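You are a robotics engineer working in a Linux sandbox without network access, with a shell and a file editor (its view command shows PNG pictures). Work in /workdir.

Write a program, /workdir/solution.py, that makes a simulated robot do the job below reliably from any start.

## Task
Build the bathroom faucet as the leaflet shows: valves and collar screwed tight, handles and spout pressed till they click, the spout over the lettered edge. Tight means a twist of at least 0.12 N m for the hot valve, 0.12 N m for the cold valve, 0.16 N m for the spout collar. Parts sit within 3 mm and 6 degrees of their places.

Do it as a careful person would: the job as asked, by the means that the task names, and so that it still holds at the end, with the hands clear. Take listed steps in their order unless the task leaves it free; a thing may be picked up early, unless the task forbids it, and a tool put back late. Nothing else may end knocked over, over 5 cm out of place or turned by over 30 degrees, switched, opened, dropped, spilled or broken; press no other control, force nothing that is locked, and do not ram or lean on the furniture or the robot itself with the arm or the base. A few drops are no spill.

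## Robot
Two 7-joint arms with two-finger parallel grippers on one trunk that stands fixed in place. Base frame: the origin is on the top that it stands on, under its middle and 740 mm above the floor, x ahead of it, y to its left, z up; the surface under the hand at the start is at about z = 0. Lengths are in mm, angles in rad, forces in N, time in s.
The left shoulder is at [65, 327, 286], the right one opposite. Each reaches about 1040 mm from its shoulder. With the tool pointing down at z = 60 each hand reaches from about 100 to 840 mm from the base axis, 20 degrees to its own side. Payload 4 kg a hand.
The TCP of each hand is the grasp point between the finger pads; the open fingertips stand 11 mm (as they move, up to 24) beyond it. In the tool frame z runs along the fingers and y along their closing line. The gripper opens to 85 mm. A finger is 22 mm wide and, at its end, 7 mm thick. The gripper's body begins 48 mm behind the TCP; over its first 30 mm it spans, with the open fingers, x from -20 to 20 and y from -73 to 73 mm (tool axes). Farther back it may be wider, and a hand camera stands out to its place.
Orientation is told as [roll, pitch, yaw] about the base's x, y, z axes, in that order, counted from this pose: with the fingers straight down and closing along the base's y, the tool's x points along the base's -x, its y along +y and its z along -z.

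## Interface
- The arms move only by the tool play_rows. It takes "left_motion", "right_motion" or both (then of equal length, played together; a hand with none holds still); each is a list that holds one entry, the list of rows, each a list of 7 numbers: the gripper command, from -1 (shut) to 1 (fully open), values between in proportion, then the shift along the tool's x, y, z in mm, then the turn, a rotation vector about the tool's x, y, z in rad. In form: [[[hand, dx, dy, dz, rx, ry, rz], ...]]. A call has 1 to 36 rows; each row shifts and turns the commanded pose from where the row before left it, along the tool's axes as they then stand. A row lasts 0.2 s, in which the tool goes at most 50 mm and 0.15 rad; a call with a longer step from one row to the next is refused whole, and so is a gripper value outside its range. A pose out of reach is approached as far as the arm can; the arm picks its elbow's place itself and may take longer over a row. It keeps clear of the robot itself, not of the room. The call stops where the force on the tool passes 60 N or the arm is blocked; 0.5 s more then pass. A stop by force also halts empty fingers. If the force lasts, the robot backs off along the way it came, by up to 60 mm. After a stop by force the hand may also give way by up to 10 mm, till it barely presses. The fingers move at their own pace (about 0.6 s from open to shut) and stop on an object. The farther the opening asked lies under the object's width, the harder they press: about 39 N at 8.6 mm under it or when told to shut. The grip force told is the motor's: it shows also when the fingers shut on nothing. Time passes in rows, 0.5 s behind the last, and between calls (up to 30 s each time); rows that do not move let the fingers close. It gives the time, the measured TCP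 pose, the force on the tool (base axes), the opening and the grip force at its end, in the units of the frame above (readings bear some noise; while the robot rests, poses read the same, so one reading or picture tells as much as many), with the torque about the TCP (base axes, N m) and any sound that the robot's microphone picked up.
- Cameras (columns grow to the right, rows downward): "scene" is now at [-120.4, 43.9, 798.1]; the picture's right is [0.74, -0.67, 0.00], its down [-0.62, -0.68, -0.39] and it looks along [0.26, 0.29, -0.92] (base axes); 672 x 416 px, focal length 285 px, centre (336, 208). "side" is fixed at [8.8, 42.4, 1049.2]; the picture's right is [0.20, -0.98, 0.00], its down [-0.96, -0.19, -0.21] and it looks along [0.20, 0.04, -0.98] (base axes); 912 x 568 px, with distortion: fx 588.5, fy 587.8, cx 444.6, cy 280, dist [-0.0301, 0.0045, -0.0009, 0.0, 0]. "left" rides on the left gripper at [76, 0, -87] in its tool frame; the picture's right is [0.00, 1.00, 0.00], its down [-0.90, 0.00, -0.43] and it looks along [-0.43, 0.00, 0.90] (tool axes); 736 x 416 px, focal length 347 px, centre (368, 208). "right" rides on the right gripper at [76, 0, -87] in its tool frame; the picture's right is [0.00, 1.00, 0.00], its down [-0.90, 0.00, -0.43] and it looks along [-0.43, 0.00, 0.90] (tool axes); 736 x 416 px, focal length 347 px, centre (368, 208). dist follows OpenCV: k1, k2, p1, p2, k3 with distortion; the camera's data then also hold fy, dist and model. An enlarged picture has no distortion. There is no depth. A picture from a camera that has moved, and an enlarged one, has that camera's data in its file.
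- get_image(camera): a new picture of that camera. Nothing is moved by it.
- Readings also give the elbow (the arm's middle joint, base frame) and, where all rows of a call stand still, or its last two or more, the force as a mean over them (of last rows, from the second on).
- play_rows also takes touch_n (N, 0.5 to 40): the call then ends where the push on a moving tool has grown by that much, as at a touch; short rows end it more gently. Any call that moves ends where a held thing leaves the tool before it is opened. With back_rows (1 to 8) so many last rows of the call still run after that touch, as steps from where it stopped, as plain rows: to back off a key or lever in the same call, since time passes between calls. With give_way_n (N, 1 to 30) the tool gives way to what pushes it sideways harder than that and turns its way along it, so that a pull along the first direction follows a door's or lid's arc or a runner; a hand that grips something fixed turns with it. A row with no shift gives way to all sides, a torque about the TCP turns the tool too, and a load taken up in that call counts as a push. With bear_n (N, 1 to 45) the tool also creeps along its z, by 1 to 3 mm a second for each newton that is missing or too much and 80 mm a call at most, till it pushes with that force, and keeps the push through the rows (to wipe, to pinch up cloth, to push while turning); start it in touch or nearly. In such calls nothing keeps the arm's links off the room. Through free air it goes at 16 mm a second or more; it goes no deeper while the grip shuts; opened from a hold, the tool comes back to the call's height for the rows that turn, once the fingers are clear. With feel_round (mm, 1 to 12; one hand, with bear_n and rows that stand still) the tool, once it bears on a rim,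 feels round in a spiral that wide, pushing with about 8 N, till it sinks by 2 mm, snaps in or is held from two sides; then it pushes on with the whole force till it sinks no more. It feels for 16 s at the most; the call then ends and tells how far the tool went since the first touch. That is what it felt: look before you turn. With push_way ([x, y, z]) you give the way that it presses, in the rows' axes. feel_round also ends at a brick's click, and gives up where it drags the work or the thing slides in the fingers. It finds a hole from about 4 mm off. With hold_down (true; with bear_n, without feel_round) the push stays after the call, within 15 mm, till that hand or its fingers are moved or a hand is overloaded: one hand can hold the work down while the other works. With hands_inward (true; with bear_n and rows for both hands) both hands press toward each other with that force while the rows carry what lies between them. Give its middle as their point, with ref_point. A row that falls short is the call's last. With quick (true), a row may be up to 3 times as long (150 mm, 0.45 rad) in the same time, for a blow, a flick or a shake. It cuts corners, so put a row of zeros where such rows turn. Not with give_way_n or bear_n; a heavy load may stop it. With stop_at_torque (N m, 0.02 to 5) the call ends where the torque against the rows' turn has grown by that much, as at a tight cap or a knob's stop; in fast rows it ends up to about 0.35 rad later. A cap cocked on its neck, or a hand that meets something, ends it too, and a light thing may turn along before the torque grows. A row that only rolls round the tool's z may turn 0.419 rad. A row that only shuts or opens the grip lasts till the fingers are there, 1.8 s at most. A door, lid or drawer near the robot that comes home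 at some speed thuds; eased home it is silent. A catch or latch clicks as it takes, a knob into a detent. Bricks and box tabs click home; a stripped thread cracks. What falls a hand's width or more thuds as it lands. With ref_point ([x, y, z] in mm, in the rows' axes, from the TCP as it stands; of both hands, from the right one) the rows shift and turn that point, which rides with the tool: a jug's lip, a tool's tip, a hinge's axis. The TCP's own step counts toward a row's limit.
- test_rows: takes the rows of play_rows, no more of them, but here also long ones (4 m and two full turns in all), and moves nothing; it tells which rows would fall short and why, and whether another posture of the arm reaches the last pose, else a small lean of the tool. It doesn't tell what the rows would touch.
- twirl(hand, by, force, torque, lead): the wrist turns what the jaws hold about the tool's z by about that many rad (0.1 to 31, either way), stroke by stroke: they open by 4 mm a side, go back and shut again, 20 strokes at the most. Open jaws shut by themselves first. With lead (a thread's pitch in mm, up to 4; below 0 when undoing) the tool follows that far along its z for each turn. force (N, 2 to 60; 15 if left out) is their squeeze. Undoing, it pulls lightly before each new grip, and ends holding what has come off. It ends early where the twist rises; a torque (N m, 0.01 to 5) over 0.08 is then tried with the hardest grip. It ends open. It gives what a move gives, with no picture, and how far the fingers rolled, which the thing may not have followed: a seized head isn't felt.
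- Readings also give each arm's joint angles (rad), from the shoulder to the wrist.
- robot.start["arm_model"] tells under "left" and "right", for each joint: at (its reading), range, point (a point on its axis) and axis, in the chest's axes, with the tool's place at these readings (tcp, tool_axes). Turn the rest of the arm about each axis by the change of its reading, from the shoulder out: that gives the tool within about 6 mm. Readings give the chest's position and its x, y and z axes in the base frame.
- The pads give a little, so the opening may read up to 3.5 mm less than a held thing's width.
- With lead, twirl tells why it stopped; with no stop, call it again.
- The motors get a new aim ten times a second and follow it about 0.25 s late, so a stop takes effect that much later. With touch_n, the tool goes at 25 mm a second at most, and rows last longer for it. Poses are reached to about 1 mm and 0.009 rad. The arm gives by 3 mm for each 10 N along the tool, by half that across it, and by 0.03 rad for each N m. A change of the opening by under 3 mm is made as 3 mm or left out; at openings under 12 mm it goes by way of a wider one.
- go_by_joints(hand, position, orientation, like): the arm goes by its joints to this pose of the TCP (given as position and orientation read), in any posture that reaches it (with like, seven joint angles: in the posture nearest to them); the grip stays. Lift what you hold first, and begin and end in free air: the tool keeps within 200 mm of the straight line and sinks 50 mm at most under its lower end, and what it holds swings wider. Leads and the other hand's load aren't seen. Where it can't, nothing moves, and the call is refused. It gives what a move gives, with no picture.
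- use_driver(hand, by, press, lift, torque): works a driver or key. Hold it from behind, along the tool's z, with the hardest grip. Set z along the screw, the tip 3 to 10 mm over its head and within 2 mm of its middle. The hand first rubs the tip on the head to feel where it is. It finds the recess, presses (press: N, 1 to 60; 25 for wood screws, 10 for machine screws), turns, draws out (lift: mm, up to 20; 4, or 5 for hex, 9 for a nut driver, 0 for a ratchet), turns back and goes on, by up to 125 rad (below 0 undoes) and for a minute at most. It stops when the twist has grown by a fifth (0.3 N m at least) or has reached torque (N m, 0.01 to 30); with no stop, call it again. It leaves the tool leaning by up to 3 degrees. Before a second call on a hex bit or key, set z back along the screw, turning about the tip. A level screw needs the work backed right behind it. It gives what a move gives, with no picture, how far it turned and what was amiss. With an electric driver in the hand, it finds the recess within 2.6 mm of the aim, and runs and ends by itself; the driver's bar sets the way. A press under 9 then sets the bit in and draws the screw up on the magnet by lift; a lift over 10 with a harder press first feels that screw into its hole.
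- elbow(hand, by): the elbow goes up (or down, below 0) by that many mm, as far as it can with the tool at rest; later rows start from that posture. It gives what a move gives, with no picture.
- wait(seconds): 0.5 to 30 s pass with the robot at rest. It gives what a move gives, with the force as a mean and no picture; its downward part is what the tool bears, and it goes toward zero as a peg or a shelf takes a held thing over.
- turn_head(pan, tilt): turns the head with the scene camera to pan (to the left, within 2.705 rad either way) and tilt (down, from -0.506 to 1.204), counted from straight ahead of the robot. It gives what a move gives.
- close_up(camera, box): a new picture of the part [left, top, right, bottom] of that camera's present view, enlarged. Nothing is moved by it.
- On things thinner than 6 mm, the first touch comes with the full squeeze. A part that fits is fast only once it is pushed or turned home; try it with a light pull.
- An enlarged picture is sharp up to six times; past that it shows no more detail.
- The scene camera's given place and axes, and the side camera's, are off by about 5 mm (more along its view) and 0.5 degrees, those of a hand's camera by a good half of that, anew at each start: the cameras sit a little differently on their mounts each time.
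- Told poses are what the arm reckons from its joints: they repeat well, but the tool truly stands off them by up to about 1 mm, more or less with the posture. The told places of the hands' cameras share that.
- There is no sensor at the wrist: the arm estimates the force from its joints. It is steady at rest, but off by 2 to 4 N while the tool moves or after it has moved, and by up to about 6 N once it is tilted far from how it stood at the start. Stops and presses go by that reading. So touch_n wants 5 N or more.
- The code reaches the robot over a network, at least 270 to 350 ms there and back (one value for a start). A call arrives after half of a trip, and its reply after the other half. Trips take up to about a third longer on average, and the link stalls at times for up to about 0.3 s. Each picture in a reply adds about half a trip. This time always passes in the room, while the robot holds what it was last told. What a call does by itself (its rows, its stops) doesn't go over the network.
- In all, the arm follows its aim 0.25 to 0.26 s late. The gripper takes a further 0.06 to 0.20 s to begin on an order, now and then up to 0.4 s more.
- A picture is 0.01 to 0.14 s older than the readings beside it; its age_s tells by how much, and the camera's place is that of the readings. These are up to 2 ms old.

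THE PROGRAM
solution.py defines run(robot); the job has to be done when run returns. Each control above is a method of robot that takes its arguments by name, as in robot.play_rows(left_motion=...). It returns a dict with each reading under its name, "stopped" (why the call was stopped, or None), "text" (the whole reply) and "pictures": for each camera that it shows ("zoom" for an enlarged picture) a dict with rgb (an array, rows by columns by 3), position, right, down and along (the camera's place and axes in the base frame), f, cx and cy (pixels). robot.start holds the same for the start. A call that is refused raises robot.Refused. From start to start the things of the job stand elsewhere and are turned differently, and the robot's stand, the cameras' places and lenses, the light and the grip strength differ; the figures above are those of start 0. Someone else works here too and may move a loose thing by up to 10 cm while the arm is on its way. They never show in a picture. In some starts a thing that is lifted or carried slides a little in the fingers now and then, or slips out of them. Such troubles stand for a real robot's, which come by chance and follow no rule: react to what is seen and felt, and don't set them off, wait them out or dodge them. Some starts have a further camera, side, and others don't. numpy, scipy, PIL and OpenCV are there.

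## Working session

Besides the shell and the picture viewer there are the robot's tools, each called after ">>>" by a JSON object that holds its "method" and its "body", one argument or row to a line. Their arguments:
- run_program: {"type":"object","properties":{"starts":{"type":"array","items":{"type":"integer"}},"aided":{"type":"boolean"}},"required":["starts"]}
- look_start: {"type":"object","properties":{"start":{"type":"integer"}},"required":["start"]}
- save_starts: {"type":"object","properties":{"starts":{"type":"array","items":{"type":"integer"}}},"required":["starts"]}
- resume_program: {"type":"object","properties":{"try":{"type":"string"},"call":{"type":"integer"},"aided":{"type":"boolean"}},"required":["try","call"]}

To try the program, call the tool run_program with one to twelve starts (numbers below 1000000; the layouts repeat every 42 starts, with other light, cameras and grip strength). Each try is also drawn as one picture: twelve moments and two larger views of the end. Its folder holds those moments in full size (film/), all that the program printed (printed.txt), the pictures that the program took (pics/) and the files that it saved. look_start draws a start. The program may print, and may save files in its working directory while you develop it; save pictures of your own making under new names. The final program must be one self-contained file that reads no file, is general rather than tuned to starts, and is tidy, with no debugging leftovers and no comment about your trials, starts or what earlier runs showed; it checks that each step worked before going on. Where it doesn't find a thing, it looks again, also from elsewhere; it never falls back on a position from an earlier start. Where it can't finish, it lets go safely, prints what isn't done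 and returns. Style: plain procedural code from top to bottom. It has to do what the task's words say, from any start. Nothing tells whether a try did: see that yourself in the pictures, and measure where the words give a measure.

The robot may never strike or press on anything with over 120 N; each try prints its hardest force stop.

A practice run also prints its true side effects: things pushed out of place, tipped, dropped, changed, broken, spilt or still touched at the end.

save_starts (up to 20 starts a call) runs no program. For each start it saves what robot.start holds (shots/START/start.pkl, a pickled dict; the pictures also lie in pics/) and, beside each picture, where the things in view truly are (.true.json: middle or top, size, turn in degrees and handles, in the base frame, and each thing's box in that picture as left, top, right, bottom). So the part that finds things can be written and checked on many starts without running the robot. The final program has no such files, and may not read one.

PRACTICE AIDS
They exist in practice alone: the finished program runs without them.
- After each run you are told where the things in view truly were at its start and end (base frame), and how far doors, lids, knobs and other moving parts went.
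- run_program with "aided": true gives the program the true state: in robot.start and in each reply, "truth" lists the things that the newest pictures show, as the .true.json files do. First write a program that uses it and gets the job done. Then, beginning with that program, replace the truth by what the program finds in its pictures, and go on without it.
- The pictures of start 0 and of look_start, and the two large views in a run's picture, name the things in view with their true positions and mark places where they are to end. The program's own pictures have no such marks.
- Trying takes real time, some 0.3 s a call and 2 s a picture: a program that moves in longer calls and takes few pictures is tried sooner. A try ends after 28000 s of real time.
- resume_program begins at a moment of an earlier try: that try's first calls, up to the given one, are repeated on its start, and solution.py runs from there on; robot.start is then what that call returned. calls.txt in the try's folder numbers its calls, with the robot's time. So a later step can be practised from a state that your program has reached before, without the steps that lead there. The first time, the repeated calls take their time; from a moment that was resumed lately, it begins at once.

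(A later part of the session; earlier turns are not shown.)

View /workdir/view/a.png

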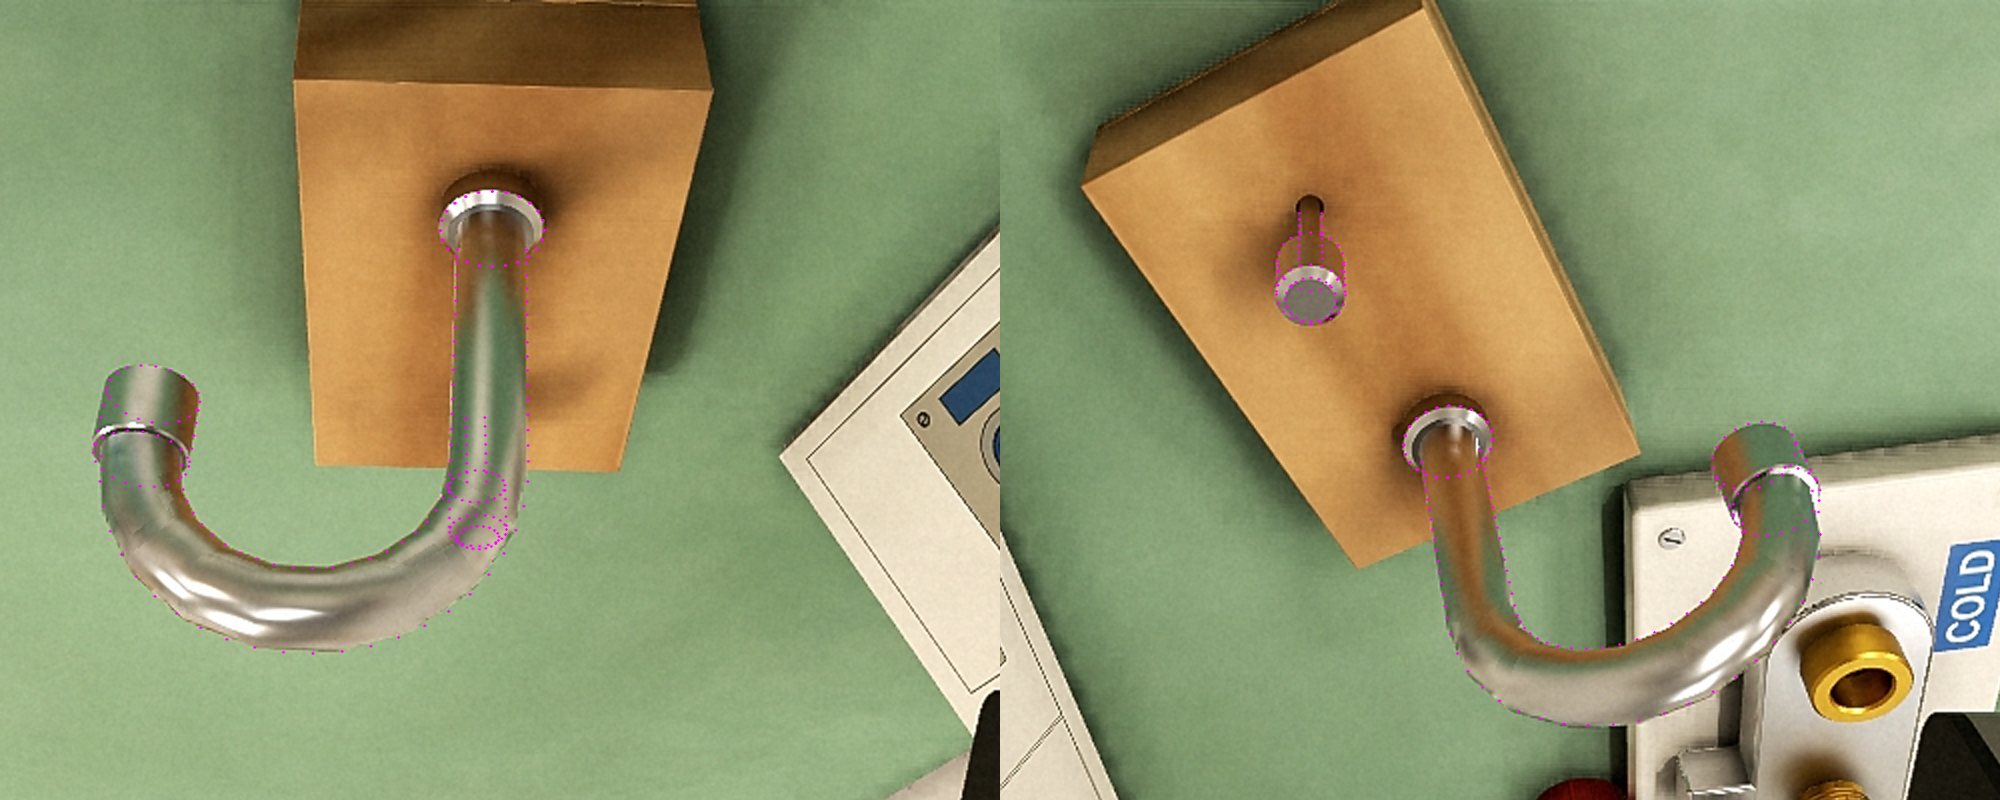

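```bash
cd /workdir && ls -la . src dev && cat dev/build.sh
```

```text
.:
total 44
drwxr-xr-x  9 agent agent 4096 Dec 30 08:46 .
drwxr-xr-x 22 root  root  4096 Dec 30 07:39 ..
drwxr-xr-x  2 agent agent 4096 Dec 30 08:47 dev
drwxr-xr-x  2 agent agent 4096 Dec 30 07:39 pics
drwxr-xr-x  7 agent agent 4096 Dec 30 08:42 runs
drwxr-xr-x 46 agent agent 4096 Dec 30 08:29 shots
-rw-r--r--  1 agent agent 4095 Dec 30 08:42 solution.py
drwxr-xr-x  2 agent agent 4096 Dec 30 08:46 src
drwxr-xr-x  3 agent agent 4096 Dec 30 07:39 start0
drwxr-xr-x  2 agent agent 4096 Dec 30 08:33 view

dev:
total 66540
drwxr-xr-x 2 agent agent     4096 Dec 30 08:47 .
drwxr-xr-x 9 agent agent     4096 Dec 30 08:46 ..
-rwxr-xr-x 1 agent agent      124 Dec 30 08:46 build.sh
-rw-r--r-- 1 agent agent     1715 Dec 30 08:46 dbg.py
-rw-r--r-- 1 agent agent     2946 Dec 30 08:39 g1.py
-rw-r--r-- 1 agent agent      611 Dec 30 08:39 g2.py
-rw-r--r-- 1 agent agent      496 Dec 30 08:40 g3.pkl
-rw-r--r-- 1 agent agent     2304 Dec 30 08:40 g3.py
-rw-r--r-- 1 agent agent     6602 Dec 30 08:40 g4.pkl
-rw-r--r-- 1 agent agent     2917 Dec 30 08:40 g4.py
-rw-r--r-- 1 agent agent     1964 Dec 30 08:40 g5.py
-rw-r--r-- 1 agent agent     1041 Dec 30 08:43 g6.py
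-rw-r--r-- 1 agent agent     1137 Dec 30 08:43 g7.py
-rw-r--r-- 1 agent agent     3062 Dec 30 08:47 g8.py
-rw-r--r-- 1 agent agent 47793298 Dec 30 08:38 geo1.pkl
-rw-r--r-- 1 agent agent 20250127 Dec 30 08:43 geo2.pkl
-rw-r--r-- 1 agent agent     2523 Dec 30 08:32 lib0.py
-rw-r--r-- 1 agent agent      758 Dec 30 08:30 mont.py
-rw-r--r-- 1 agent agent      624 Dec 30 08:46 offline.py
-rw-r--r-- 1 agent agent      948 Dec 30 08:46 t1.py
-rw-r--r-- 1 agent agent      612 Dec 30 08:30 truth.py
-rw-r--r-- 1 agent agent      534 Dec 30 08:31 truth2.py
-rw-r--r-- 1 agent agent     3491 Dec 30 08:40 vis0.py

src:
total 32
drwxr-xr-x 2 agent agent  4096 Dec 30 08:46 .
drwxr-xr-x 9 agent agent  4096 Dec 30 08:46 ..
-rw-r--r-- 1 agent agent  1973 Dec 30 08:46 00_head.py
-rw-r--r-- 1 agent agent  3006 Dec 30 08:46 10_geom.py
-rw-r--r-- 1 agent agent 10960 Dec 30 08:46 20_arm.py
-rw-r--r-- 1 agent agent  3851 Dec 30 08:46 30_motion.py
#!/bin/bash
# usage: build.sh [extra files]
cd /workdir; cat src/*.py "$@" > solution.py; python3 -m py_compile solution.py
```

```bash
cd /workdir && cat src/00_head.py src/10_geom.py
```

```text
"""Build the bathroom faucet: valves, collar, covers, handles, plug rod, spout.

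Lengths are in mm and angles in rad.  A pose is a 4 x 4 matrix in the base frame.  A part's frame
has its origin in the middle of its lower end and z along its axis.  The plate's frame lies on the
table under the middle port, with x away from the lettered edge and y toward HOT.
"""
import math
import re
from types import SimpleNamespace

import cv2
import numpy as np
from scipy.spatial.transform import Rotation

HANDS = ("left", "right")
X, Y, Z = np.eye(3)
TOOL_DOWN = np.diag([-1.0, 1.0, -1.0])
FULL_WIDTH = 85.2

# Solids of each kind of thing: (x, y, z from, z to, half length, half width, corner radius).
SOLIDS = {
    "valve": [(0, 0, 0, 12, 9.2, 9.2, 9.2), (0, 0, 12, 28, 12, 12, 12), (0, 0, 28, 52, 4, 4, 4)],
    "collar": [(0, 0, 0, 26.5, 19, 19, 19)],
    "cover": [(0, 0, 0, 37.3, 20, 20, 20)],
    "handle": [(0, 0, 0, 26, 19, 19, 19)],
    "rod": [(0, 0, 0, 55, 2.5, 2.5, 2.5), (0, 0, 55, 73, 7.5, 7.5, 7.5)],
    "spout": [(0, 0, 0, 29, 7.5, 7.5, 7.5), (0, 0, 29, 34, 12, 12, 12), (0, 0, 34, 112, 8, 8, 8),
              (6, 0, 112, 136, 13, 8, 8), (35, 0, 128, 148, 26, 8, 8), (64, 0, 112, 136, 13, 8, 8),
              (70, 0, 80, 112, 10, 10, 10)],
    "plate": [(0, 0, 0, 18, 65, 130, 0), (0, 0, 18, 38, 28, 103, 28), (38, 0, 18, 38, 15, 15, 0),
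              (0, 75, 38, 52, 16, 16, 16), (0, -75, 38, 52, 16, 16, 16),
              (0, 0, 38, 60, 13.3, 13.3, 13.3), (38, 0, 38, 68, 6.5, 6.5, 6.5)],
    "valve block": [(0, 0, 0, 20, 30, 60, 0)],
    "spout block": [(0, 0, 0, 34, 45, 70, 0)],
    "leaflet": [(45, 0, 0, 300, 48, 213, 0)],
    "wall": [(500, 0, -700, 2000, 500, 3000, 0)],
}
LEAFLET_LEAN = 0.468
MAST = [(0, 0, 0, 45, 50, 50, 50), (0, 0, 45, 125, 40, 35, 20), (-15, 0, 92, 125, 85, 28, 10),
        (-5, 0, 125, 720, 30, 25, 20), (-60, 0, 680, 900, 150, 150, 140)]

S = SimpleNamespace()


class Trouble(Exception):
    """A step did not work out."""


# ---------------------------------------------------------------- geometry

def unit(v):
    v = np.asarray(v, float)
    return v / np.maximum(np.linalg.norm(v, axis=-1, keepdims=True), 1e-9)


def rot(vector):
    return cv2.Rodrigues(np.asarray(vector, float))[0]


def rotvec(matrix):
    return Rotation.from_matrix(matrix).as_rotvec()


def frame(at=(0, 0, 0), axes=None):
    pose = np.eye(4)
    pose[:3, 3] = at
    if axes is not None:
        pose[:3, :3] = axes
    return pose


def flat(x, y, yaw=0.0, z=0.0):
    return frame((x, y, z), rot(Z * yaw))


def inverse(pose):
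    return frame(-pose[:3, :3].T @ pose[:3, 3], pose[:3, :3].T)


def apply(pose, points):
    return np.asarray(points, float) @ pose[:3, :3].T + pose[:3, 3]


def moved(pose, shift):
    return frame(shift) @ pose


def turned(pose, vector, about):
    """The pose turned by a rotation vector about a point, both in the base frame."""
    return frame(about) @ frame(axes=rot(vector)) @ frame(-np.asarray(about, float)) @ pose


def heading(vector):
    return math.atan2(vector[1], vector[0])


def wrap(angle):
    return (angle + math.pi) % (2 * math.pi) - math.pi


def angle_between(a, b):
    return math.acos(float(np.clip(unit(a) @ unit(b), -1, 1)))


def turn_onto(a, b):
    """The shortest rotation vector that takes direction a to direction b."""
    return unit(np.cross(a, b)) * angle_between(a, b)


def gap(a, b):
    """Distance and angle between two poses."""
    return np.linalg.norm(a[:3, 3] - b[:3, 3]), np.linalg.norm(rotvec(a[:3, :3].T @ b[:3, :3]))


def placed(pose, solids):
    return [(pose @ frame((x, y, (z0 + z1) / 2)), (hx, hy, (z1 - z0) / 2, r))
            for x, y, z0, z1, hx, hy, r in solids]


def rod_between(a, b, radius):
    axes = rot(turn_onto(Z, b - a + [1e-6, 0, 0]))
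    return frame((a + b) / 2, axes), (radius, radius, np.linalg.norm(b - a) / 2, radius)


def distance(solids, points):
    """Signed distance from each point to the nearest solid."""
    flat_points = np.asarray(points, float).reshape(-1, 3)
    best = np.full(len(flat_points), 100.0)
    for pose, (hx, hy, hz, r) in solids:
        offset = flat_points - pose[:3, 3]
        near = np.flatnonzero((np.abs(offset) < np.abs(pose[:3, :3]) @ (hx, hy, hz) + 100).all(1))
        q = np.abs(offset[near] @ pose[:3, :3]) - (hx - r, hy - r, hz)
        side = np.hypot(*np.maximum(q[:, :2], 0).T) + np.minimum(q[:, :2].max(1), 0) - r
        d = np.hypot(np.maximum(side, 0), np.maximum(q[:, 2], 0)) + np.minimum(np.maximum(side, q[:, 2]), 0)
        best[near] = np.minimum(best[near], d)
    return best.reshape(np.shape(points)[:-1])


def kind_of(name):
    return name if name in SOLIDS else name.split()[-1]


def solids_of(name, pose):
    if name == "leaflet":
        pose = pose @ frame(axes=rot(Y * LEAFLET_LEAN))
    return placed(pose, SOLIDS[kind_of(name)])


def things_about(skip=()):
    return [s for name, pose in S.things.items() if name not in skip for s in solids_of(name, pose)]
```

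```bash
cd /workdir && cat src/20_arm.py src/30_motion.py
```

```text
# ---------------------------------------------------------------- the arms: kinematics and clearance

def arm_model(hand):
    """Joint axes and tool of one arm with all joints at zero, in the base frame."""
    told = S.robot.start["arm_model"][hand]
    pose = frame(S.robot.start["chest position"], np.array(S.robot.start["chest axes"]).T)
    points, axes = [], []
    for at, point, axis in zip(told["at"], told["point"], told["axis"]):
        points.append(apply(pose, point))
        axes.append(pose[:3, :3] @ unit(axis))
        pose = pose @ turned(np.eye(4), -at * unit(axis), point)
    points, axes = np.array(points), np.array(axes)
    tool = pose @ frame(told["tcp"], np.array(told["tool_axes"]).T)
    tool[:3, :3] = Rotation.from_matrix(tool[:3, :3]).as_matrix()
    limits = np.array(told["range"]) + np.outer([0.12, 0.1, 0.12, 0.04, 0.12, 0.06, 0.1], [1, -1])
    limits[3, 0] = 0.25
    return SimpleNamespace(points=points, axes=axes, tool=tool, limits=limits, signs=np.sign(axes.sum(1)),
                           shoulder=np.r_[points[0, :2], points[1, 2]], upper=points[3, 2] - points[1, 2],
                           fore=points[5, 2] - points[3, 2], wrist=tool[2, 3] - points[5, 2])


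def forward(hand, q):
    """Tool poses, joint places and joint axes for rows of joint angles."""
    arm = S.arms[hand]
    q = np.atleast_2d(q)
    pose = np.tile(np.eye(4), (len(q), 1, 1))
    points, axes = [], []
    for point, axis, angle in zip(arm.points, arm.axes, q.T):
        points.append(pose[:, :3, :3] @ point + pose[:, :3, 3])
        axes.append(pose[:, :3, :3] @ axis)
        step = np.tile(np.eye(4), (len(q), 1, 1))
        step[:, :3, :3] = Rotation.from_rotvec(np.outer(angle, axis)).as_matrix()
        step[:, :3, 3] = point - step[:, :3, :3] @ point
        pose = pose @ step
    return pose @ arm.tool, np.stack(points, 1), np.stack(axes, 1)


def polish(hand, q, poses, rounds=3):
    """Newton steps that bring rows of joint angles to their poses; also tells which got there."""
    for last in [False] * rounds + [True]:
        tool, points, axes = forward(hand, q)
        miss = np.c_[(poses[:, :3, 3] - tool[:, :3, 3]) / 300,
                     rotvec(poses[:, :3, :3] @ tool[:, :3, :3].transpose(0, 2, 1))]
        if last:
            limits = S.arms[hand].limits
            return q, (np.abs(miss).max(1) < 0.004) & ((q > limits[:, 0]) & (q < limits[:, 1])).all(1)
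        jac = np.concatenate([np.cross(axes, tool[:, None, :3, 3] - points) / 300, axes], 2)
        pull = np.linalg.solve(jac.transpose(0, 2, 1) @ jac + 1e-4 * np.eye(6), miss[..., None])
        q = q + np.clip((jac @ pull)[..., 0], -0.4, 0.4)


def zyz(matrices, sign):
    b = sign * np.arccos(np.clip(matrices[:, 2, 2], -1, 1))
    a = np.arctan2(sign * matrices[:, 1, 2], sign * matrices[:, 0, 2])
    c = np.arctan2(sign * matrices[:, 2, 1], -sign * matrices[:, 2, 0])
    return np.c_[a, b, c]


def in_reach(hand, poses):
    """A quick test by the distance from shoulder to wrist."""
    arm = S.arms[hand]
    span = np.linalg.norm(poses[..., :3, 3] - arm.wrist * poses[..., :3, 2] - arm.shoulder, axis=-1)
    most, least = np.sqrt(arm.upper ** 2 + arm.fore ** 2 + 2 * arm.upper * arm.fore * np.cos(arm.limits[3]))
    return (span > least) & (span < most)


def postures(hand, pose):
    """Joint angles that put the tool at the pose, with the elbow up or swung a little aside."""
    arm = S.arms[hand]
    if not in_reach(hand, pose):
        return np.zeros((0, 7))
    reach = pose[:3, 3] - arm.wrist * pose[:3, 2] - arm.shoulder
    span, along = np.linalg.norm(reach), unit(reach)
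    lift = math.acos((arm.upper ** 2 + span ** 2 - arm.fore ** 2) / (2 * arm.upper * span))
    up = unit(Z - along * along[2])
    swing = np.array([0.01, -0.3, 0.3, -0.6, 0.6, -0.9, 0.9])[:, None]
    upper = math.cos(lift) * along + math.sin(lift) * (np.cos(swing) * up + np.sin(swing) * np.cross(along, up))
    fore = unit(reach - arm.upper * upper)
    hinge = unit(np.cross(upper, fore))
    upper_axes = np.stack([np.cross(hinge, upper), hinge, upper], 2)
    fore_axes = np.stack([np.cross(hinge, fore), hinge, fore], 2)
    bend = np.arccos((upper * fore).sum(1))
    wrist = fore_axes.transpose(0, 2, 1) @ pose[:3, :3] @ arm.tool[:3, :3].T
    q = np.vstack([np.c_[zyz(upper_axes, s), bend, zyz(wrist, w)] for s in (1, -1) for w in (1, -1)])
    q, ok = polish(hand, q * arm.signs, np.tile(pose, (len(q), 1, 1)))
    return q[ok]


def fingertip(width):
    """How far the fingertips stand beyond the TCP at this opening."""
    return math.sqrt(57 ** 2 - (width / 2 - 5.2) ** 2) - 32.4


def hand_balls(width):
    """Balls (x, y, z, radius) in the tool frame that cover the hand, a safety margin included."""
    a, tip = width / 2, fingertip(width)
    finger = [(x, a + 3.7, tip - back, 4.4) for x in (-7.3, 0, 7.3) for back in (3.7, 10, 17, 25, 33)]
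    finger += [(x, a + y, tip - 0.3, 0.5) for x in (-10.7, 10.7) for y in (0.5, 7)]
    for x in (-10, 10):
        finger += [(x, a + 18, tip - 49, 14), (x, a + 4, tip - 50, 11), (0.6 * x, a / 2 + 39, -55, 14),
                   (0.6 * x, 60, tip - 98, 15), (x, a / 2 + 14, -52, 12)]
    body = [(0, y, -68, 24) for y in (-24, 0, 24)]
    body += [(0, 0, z, 46) for z in (-105, -135, -165, -195, -230)] + [(0, 0, -270, 58), (0, 0, -310, 62)]
    body += [(-42, 0, -100, 29), (80, 0, -99, 25), (50, 0, -115, 16)] + [(58, y, -152, 24) for y in (-28, 0, 28)]
    return np.array(finger + [(x, -y, z, r) for x, y, z, r in finger] + body)


def load_balls(name, in_tool):
    """Balls in the tool frame that cover a held part."""
    balls = []
    for x, y, z0, z1, hx, hy, _ in SOLIDS[kind_of(name)]:
        for z in np.linspace(z0 + min(hy, z1 - z0) / 2, z1 - min(hy, z1 - z0) / 2, int((z1 - z0) / max(hy, 6)) + 1):
            balls += [(*apply(in_tool, (x + dx, y, z)), 1.1 * hy) for dx in {hy - hx, 0, hx - hy}]
    return np.array(balls)


def robot_about(hand):
    """The mast, this arm's foot and the whole other arm."""
    other = HANDS[hand == "left"]
    tool, points, _ = forward(other, joints(other))
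    chain = [S.arms[other].shoulder, points[0, 3], points[0, 5], apply(tool[0], (0, 0, -160))]
    solids = placed(np.eye(4), MAST) + [rod_between(a, b, 52) for a, b in zip(chain, chain[1:])]
    solids += placed(tool[0], [(15, 0, -170, 25, 82, 75, 40)])
    for arm in S.arms.values():
        x, y, z = arm.shoulder
        solids += placed(np.eye(4), [(x, y, 0, z, 47, 47, 47), (x, y, z - 70, z + 50, 62, 62, 62)])
    return solids


def tool_clearance(poses, balls, solids):
    """The least gap between the balls and the solids or the table, for each tool pose."""
    at = poses[:, None, :3, 3] + balls[:, :3] @ poses[:, :3, :3].transpose(0, 2, 1)
    return (np.minimum(distance(solids, at), at[..., 2]) - balls[:, 3]).min(1)


def arm_clearance(hand, q, balls, solids):
    """The same for whole postures: the hand, the links, and the hand against its own upper arm."""
    tool, points, _ = forward(hand, q)
    shoulder, elbow, wrist = S.arms[hand].shoulder, points[:, 3], points[:, 5]
    links = [shoulder + t * (elbow - shoulder) for t in np.linspace(0.42, 1, 5)]
    links += [elbow + t * (wrist - elbow) for t in np.linspace(0.2, 0.85, 4)]
    links = np.stack(links, 1)
    free = (np.minimum(distance(solids, links), links[..., 2]) - 66).min(1)
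    at = tool[:, None, :3, 3] + balls[:, :3] @ tool[:, :3, :3].transpose(0, 2, 1) - shoulder
    upper = unit(elbow - shoulder)[:, None]
    t = np.clip((at * upper).sum(2, keepdims=True), 0, S.arms[hand].upper)
    own = (np.linalg.norm(at - t * upper, axis=2) - balls[:, 3] - 52).min(1)
    return np.minimum(np.minimum(free, own), tool_clearance(tool, balls, solids))


def between(a, b, step=25.0, turn=0.2):
    """Poses along the straight way from a to b, without a."""
    far, angle = gap(a, b)
    n = max(1, math.ceil(far / step), math.ceil(angle / turn))
    vector = rotvec(a[:3, :3].T @ b[:3, :3])
    return [frame(a[:3, 3] + t * (b[:3, 3] - a[:3, 3]), a[:3, :3] @ rot(t * vector)) for t in np.arange(1, n + 1) / n]


def best_posture(hand, poses, balls, solids, roll=0.0):
    """The best posture at the first pose from which the tool can follow the others, with its cost.

    The last joint has to leave room for a roll of the tool by this much, either way."""
    q = start = postures(hand, poses[0])
    if not len(q):
        return None
    arm = S.arms[hand]
    free, slack = arm_clearance(hand, q, balls, solids), np.full(len(q), 0.4)
    for pose in [p for a, b in zip(poses, poses[1:]) for p in between(a, b)]:
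        q, ok = polish(hand, q, np.tile(pose, (len(q), 1, 1)), 2)
        free = np.where(ok, np.minimum(free, arm_clearance(hand, q, balls, solids)), -1)
        slack = np.minimum(slack, np.minimum(q - arm.limits[:, 0], arm.limits[:, 1] - q).min(1))
    free[np.abs(q[:, 6]) + roll > arm.limits[6, 1]] = -1
    if free.max() < 0:
        return None
    height = forward(hand, start)[1][:, 3, 2]
    cost = (0.15 * np.abs(start - joints(hand)).max(1) + 0.1 * np.abs(start[:, [2, 4]]).sum(1) + 2 * (0.4 - slack)
            + (height.max() - height) / 300 + (start[:, 5] < 0) + 1 / (1 + np.maximum(free, 0)) + 100 * (free < 0))
    return start[cost.argmin()], cost.min()


def joint_line(a, b, step=0.03):
    return np.linspace(a, b, max(2, math.ceil(np.abs(b - a).max() / step) + 1))


def route(hand, goal, balls, solids):
    """Postures that lead clear of everything from the present one to the goal."""
    start = joints(hand)
    ends = arm_clearance(hand, np.array([start, goal]), balls, solids)

    def clear(path):
        q = np.vstack([joint_line(a, b) for a, b in zip(path, path[1:])])
        tcp = forward(hand, q)[0][:, :3, 3]
        need = np.minimum(ends[0] - 1 + 0.15 * np.linalg.norm(tcp - tcp[0], axis=1),
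                          ends[1] - 1 + 0.15 * np.linalg.norm(tcp - tcp[-1], axis=1))
        return (arm_clearance(hand, q, balls, solids) > np.minimum(need, 14)).all()

    def raised(q, rise):
        pose = forward(hand, q)[0][0]
        for at in between(pose, moved(pose, Z * rise)):
            (q,), ok = polish(hand, q[None], at[None], 2)
        return [q] if ok[0] else []

    middle = (start + goal) / 2
    ways = [[]]
    for rise in (40, 90, 160, 240):
        ways += [raised(middle, rise), raised(start, rise), raised(goal, rise), raised(start, rise) + raised(goal, rise)]
    for way in ways:
        if clear([start, *way, goal]):
            return [*way, goal]
    limits = S.arms[hand].limits
    for attempt in range(250):
        via = middle * [1, 0.3, 0.7, 0, 0.7, 0, 1] + [0, 0, 0, 1.2, 0, 1.2, 0] + S.random.normal(0, 0.5, 7)
        way = [np.clip(via, limits[:, 0], limits[:, 1])]
        if attempt % 2:
            way = raised(start, 90) + way + raised(goal, 90)
        if clear([start, *way, goal]):
            return [*way, goal]
    raise Trouble(f"no free way for the {hand} arm")


# ---------------------------------------------------------------- moving

def call(control, **arguments):
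    reply = getattr(S.robot, control)(**arguments)
    if "left_position" in reply:
        S.now = reply
    return reply


def joints(hand):
    return np.array(S.now[hand + "_joint angles"], float)


def opening(hand):
    return S.now[hand + "_gripper_width"]


def force(hand):
    return np.array(S.now[hand + "_force"], float)


def tool_pose(hand):
    return frame(S.now[hand + "_position"],
                 Rotation.from_euler("xyz", S.now[hand + "_orientation"]).as_matrix() @ TOOL_DOWN)


def rows_through(hand, poses, step=45.0, turn=0.13):
    rows, at = [], S.aim[hand]
    for goal in poses:
        for pose in between(at, goal, step, turn):
            change = inverse(at) @ pose
            rows.append([S.grip[hand], *change[:3, 3].tolist(), *rotvec(change[:3, :3]).tolist()])
            at = pose
    return rows


def play(hand, rows, **options):
    """Play rows and keep track of the commanded pose; returns the last reply."""
    for first in range(0, len(rows), 36):
        reply = call("play_rows", **{hand + "_motion": [rows[first:first + 36]]}, **options)
        for row in rows[first:first + 36]:
            S.aim[hand] = S.aim[hand] @ frame(row[1:4], rot(row[4:]))
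        far, angle = gap(S.aim[hand], tool_pose(hand))
        if reply["stopped"] or "bear_n" in options or far > 6 or angle > 0.06:
            S.aim[hand] = tool_pose(hand)
        if reply["stopped"]:
            break
    return reply


def glide(hand, *poses, step=45.0, turn=0.13, **options):
    """Move the tool straight through the poses."""
    return play(hand, rows_through(hand, poses, step, turn), **options)


def set_opening(hand, width):
    S.grip[hand] = float(np.clip(2 * width / FULL_WIDTH - 1, -1, 1))
    return play(hand, [[S.grip[hand], 0, 0, 0, 0, 0, 0]])


def present_balls(hand):
    balls = hand_balls(opening(hand))
    if S.held and S.held.hand == hand:
        balls = np.vstack([balls, load_balls(S.held.name, S.held.in_tool)])
    return balls


def travel(hand, goal):
    """Go by the joints, round everything known, to a posture."""
    for posture in route(hand, goal, present_balls(hand), things_about() + robot_about(hand)):
        hop(hand, posture)


def hop(hand, posture, splits=3):
    start = joints(hand)
    if np.abs(posture - start).max() < 0.004:
        return
    way = forward(hand, joint_line(start, posture, 0.1))[0]
    tcp = way[:, :3, 3]
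    bulge = np.linalg.norm(tcp - np.linspace(tcp[0], tcp[-1], len(tcp)), axis=1).max()
    if not splits or (bulge < 130 and tcp[:, 2].min() > min(tcp[0, 2], tcp[-1, 2]) - 35):
        try:
            reply = call("go_by_joints", hand=hand, position=tcp[-1].tolist(), like=posture.tolist(),
                         orientation=Rotation.from_matrix(way[-1, :3, :3] @ TOOL_DOWN).as_euler("xyz").tolist())
        except S.robot.Refused as refusal:
            if not splits:
                raise Trouble(f"the {hand} arm can't go there: {refusal}")
        else:
            S.aim[hand] = tool_pose(hand) if reply["stopped"] else way[-1]
            if reply["stopped"]:
                raise Trouble(f"the {hand} arm was stopped: {reply['stopped']}")
            return
    hop(hand, (start + posture) / 2, splits - 1)
    hop(hand, posture, splits - 1)


def park(hand):
    """Hold the arm up and back, out of the other's way and out of the head camera's view."""
    travel(hand, np.array([0, -0.35, 0, 0.9, 0, 1.3, np.clip(joints(hand)[6], -1.6, 1.6)]))


def begin(robot):
    S.robot, S.now, S.held, S.things = robot, robot.start, None, {}
    S.random = np.random.default_rng(0)
    S.arms = {hand: arm_model(hand) for hand in HANDS}
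    S.aim = {hand: tool_pose(hand) for hand in HANDS}
    S.grip = {hand: 1.0 for hand in HANDS}
```

```bash
cd /workdir && cat dev/dbg.py dev/offline.py dev/vis0.py dev/t1.py dev/mont.py
```

```text
import pickle
np.set_printoptions(precision=2, suppress=True, linewidth=170)
def extra(r):
    return ' | '.join(l for l in r['text'].split('\n') if not l.startswith(('clock', 'left_', 'right_', 'chest', 'head', 'left joints', 'right joints', 'truth')))
def brief(h, tag=''):
    r = S.now
    print(tag, f"t{r['clock']:.1f} p{r[h+'_position']} o{r[h+'_orientation']} F{r[h+'_force']} T{r[h+'_ft_torque']} w{r[h+'_gripper_width']} g{r[h+'_grip_force']} q7={joints(h)[6]}", extra(r))
def truth(name):
    return [t for t in S.robot.get_image(camera='scene')['truth'] if t['name'] == name]
def true_things(T):
    things = {}
    for t in T:
        n, c, yaw = t['name'], np.array(t['centre']), math.radians(t['yaw'])
        if n.endswith('valve'):
            tl = math.radians(t['tilt']); a = np.array([math.sin(yaw)*math.sin(tl), -math.cos(yaw)*math.sin(tl), math.cos(tl)])
            things[n] = frame(c - 26*a - [0, 0, .5], rot(turn_onto(Z, a)))
        elif n == 'valve cover': things['second cover' if 'first cover' in things else 'first cover'] = flat(*c[:2])
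        elif n.endswith('handle'): things[n.split()[0] + ' handle'] = flat(*c[:2])
        elif n == 'spout collar': things['collar'] = flat(*c[:2])
        elif n == 'plug rod': things['rod'] = flat(*c[:2], 0, 4)
        elif n == 'faucet spout': things['spout'] = flat(*c[:2], yaw - math.pi/2, 5) @ frame((-35, 0, 0))
        elif n == 'leaflet': things[n] = flat(*c[:2], yaw + math.pi/2) @ frame((-96, 0, 0))
        else: things[n] = flat(*c[:2], yaw + math.pi/2)
    if 'valve block' in things:
        things['plate'] = things['valve block'] @ frame((40, -235, 0)); things['wall'] = things['plate'] @ frame((470, 0, 0))
    return things
import sys,pickle,json,glob,types,time
sys.path.insert(0,'/workdir/dev')
src=''.join(open(f).read() for f in sorted(glob.glob('/workdir/src/*.py')))+open('/workdir/dev/dbg.py').read()
open('/tmp/allsrc.py','w').write(src)
exec(compile(src,'/tmp/allsrc.py','exec'))
from mont import mont
def load_start(s):
    r=types.SimpleNamespace(start=pickle.load(open(f'/workdir/shots/{s}/start.pkl','rb')),Refused=KeyError)
    begin(r);T={}
    for f in sorted(glob.glob(f'/workdir/shots/{s}/pics/*.true.json')):
        for t in json.load(open(f))['things']: T[(t['name'],tuple(t['centre']))]=t
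    return r,true_things(T.values())
import math, numpy as np, cv2
from scipy.spatial.transform import Rotation as Rot
UP=np.array([0,0,1.])
def unit(v):
    v=np.asarray(v,float); return v/np.linalg.norm(v,axis=-1,keepdims=True)
def rot(v): return cv2.Rodrigues(np.asarray(v,float))[0]
def view_of(pic):
    A=np.stack([pic['right'],pic['down'],pic['along']],1); u,_,w=np.linalg.svd(A)
    img=cv2.GaussianBlur(pic['rgb'].astype(np.float32),(0,0),0.9)
    return dict(at=np.array(pic['position'],float),axes=u@w,f=pic['f'],c=np.array([pic['cx']-.5,pic['cy']-.5]),img=img,rgb=pic['rgb'])
def shifted(v,d):
    return dict(v,at=v['at']+v['axes']@d[:3],axes=v['axes']@rot(d[3:6]))
def project(v,P):
    q=(P-v['at'])@v['axes']
    return v['c']+v['f']*q[...,:2]/np.maximum(q[...,2:],1.0)
def ring(c,r,n=48,axis=UP,a0=0,a1=2*math.pi,ref=None):
    e1=unit(np.cross(axis,[0.3,0.9,0.1])) if ref is None else unit(ref-axis*(ref@axis)); e2=np.cross(axis,e1)
    a=a0+(a1-a0)*(np.arange(n)[:,None]+.5)/n
    return c+r*(np.cos(a)*e1+np.sin(a)*e2), -np.sin(a)*e1+np.cos(a)*e2
def line(a,b,n=12):
    a=np.asarray(a,float);b=np.asarray(b,float)
    return a+(b-a)*(np.arange(n)[:,None]+.5)/n, np.tile(unit(b-a),(n,1))
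def join(cs): return np.concatenate([c[0] for c in cs]),np.concatenate([c[1] for c in cs])
def find_edges(v,P,T,reach):
    uv=project(v,P); t=unit(project(v,P+.2*T)-uv+1e-9); n=t[:,::-1]*[1,-1]
    scale=v['f']/np.maximum((P-v['at'])@v['axes'][:,2],1)
    K=int(max(3,reach*np.median(scale)))+1
    s=np.arange(-K-1,K+2)
    prof=0
    for k in(-1.5,0,1.5):
        m=(uv[:,None]+s[None,:,None]*n[:,None]+k*t[:,None]).astype(np.float32)
        prof=prof+cv2.remap(v['img'],m[...,0],m[...,1],cv2.INTER_LINEAR,borderMode=cv2.BORDER_REPLICATE)/3
    g=np.linalg.norm(prof[:,2:]-prof[:,:-2],axis=2)/2
    peak=(g[:,1:-1]>=g[:,2:])&(g[:,1:-1]>=g[:,:-2])
    sc=peak*np.sqrt(g[:,1:-1])*np.exp(-.5*(s[2:-2]/(.7*K))**2)
    j=sc.argmax(1)+1;i=np.arange(len(j))
    a,b,c=g[i,j-1],g[i,j],g[i,j+1]
    off=s[1:-1][j]+.5*(a-c)/np.minimum(a-2*b+c,-1e-6)
    H,W=v['img'].shape[:2]
    inside=(uv[:,0]>2)&(uv[:,0]<W-3)&(uv[:,1]>2)&(uv[:,1]<H-3)
    w=inside*(sc.max(1)>0)*np.clip((b-2)/6,0,1)
    return uv+n*np.clip(off,-K,K)[:,None],n,w,scale,inside
def fit(curves,x0,sigma,reaches=(3,2,1.2,.8,.5,.5),prior=None):
    x=np.array(x0,float);sigma=np.array(sigma,float);prior=x.copy() if prior is None else prior
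    for reach in reaches:
        E=[find_edges(v,P,T,reach) for v,P,T in curves(x)]
        def res(x): return np.concatenate([((project(v,P)-e[0])*e[1]).sum(1)/e[3] for (v,P,T),e in zip(curves(x),E)])
        w0=np.concatenate([e[2] for e in E]);r0=res(x)
        J=np.stack([(res(x+np.eye(len(x))[k]*sigma[k]*1e-3)-r0)*1e3 for k in range(len(x))],1)
        d=np.zeros(len(x))
        for c in(1,.6,.4,.3,.3):
            w=w0/(1+((r0+J@d)/(c*reach))**2)**2/(.3*reach+.15)**2
            H=J.T@(J*w[:,None])+np.eye(len(x))
            d=-np.linalg.solve(H,J.T@(w*r0)+(x-prior)/sigma)
        x=x+d*sigma
    r=r0+J@d;inside=np.concatenate([e[4] for e in E])
    good=(w0>.3)&(abs(r)<.3)
    return x,dict(good=good.sum()/max(inside.sum(),1),rms=np.sqrt(np.mean(r[good]**2)),sd=np.sqrt(np.diag(np.linalg.inv(H)))*sigma,r=r,w=w0)
def draw(v,P,k=1,col=(255,0,255),im=None):
    if im is None: im=cv2.resize(v['rgb'][...,::-1],None,fx=k,fy=k,interpolation=cv2.INTER_CUBIC)
    for u in (project(v,P)+.5)*k-.5:
        if abs(u).max()<1e4: cv2.circle(im,(int(u[0]*16),int(u[1]*16)),12,col,-1,cv2.LINE_AA,4)
    return im
exec(open('/workdir/dev/offline.py').read())
r,S.things=load_start(1)
for h in HANDS: print(gap(forward(h,joints(h))[0][0],tool_pose(h)))
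print([round(fingertip(w),1) for w in(85.2,50,38,23,15,0)])
t=time.time()
for h in HANDS:
    pk=np.array([0,-.35,0,.9,0,1.3,1.6]);print(forward(h,pk)[0][0,:3,3],route(h,pk,present_balls(h),things_about()+robot_about(h)))
    S.now[h+'_joint angles']=pk
print(time.time()-t)
for n in ('hot valve','cold valve'):
  P=S.things[n];a=P[:3,2];c=apply(P,(0,0,20))
  for h in HANDS:
    for tilt in (0,30,40,45,50,60):
        t=math.radians(tilt);z=-(math.sin(t)*a+math.cos(t)*Z);x=-math.cos(t)*a+math.sin(t)*Z
        R=np.stack([x,np.cross(z,x),z],1)
        G=frame(c,R)@frame((11*math.sin(t)*.9,0,-(fingertip(36)-7)))
        b=hand_balls(36);so=things_about()+robot_about(h)
        t0=time.time();print(n,h,tilt,tool_clearance(G[None],b,so),best_posture(h,[G@frame((0,0,-80)),G],b,so),round(time.time()-t0,3))
import sys,cv2,numpy as np
def mont(ims,cols,w=None,labels=None):
    if w: ims=[cv2.resize(i,(w,int(i.shape[0]*w/i.shape[1])),interpolation=cv2.INTER_AREA if w<i.shape[1] else cv2.INTER_CUBIC) for i in ims]
    H=max(i.shape[0] for i in ims);W=max(i.shape[1] for i in ims)
    rows=(len(ims)+cols-1)//cols
    o=np.zeros((rows*H,cols*W,3),np.uint8)
    for k,i in enumerate(ims):
        r,c=divmod(k,cols);o[r*H:r*H+i.shape[0],c*W:c*W+i.shape[1]]=i
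        if labels: cv2.putText(o,str(labels[k]),(c*W+4,r*H+16),0,0.5,(0,255,255),1,cv2.LINE_AA)
    return o
if __name__=='__main__':
    out,cols,w=sys.argv[1],int(sys.argv[2]),int(sys.argv[3])
    fs=sys.argv[4:]
    cv2.imwrite(out,mont([cv2.imread(f) for f in fs],cols,w or None,[f[-28:] for f in fs]))
```

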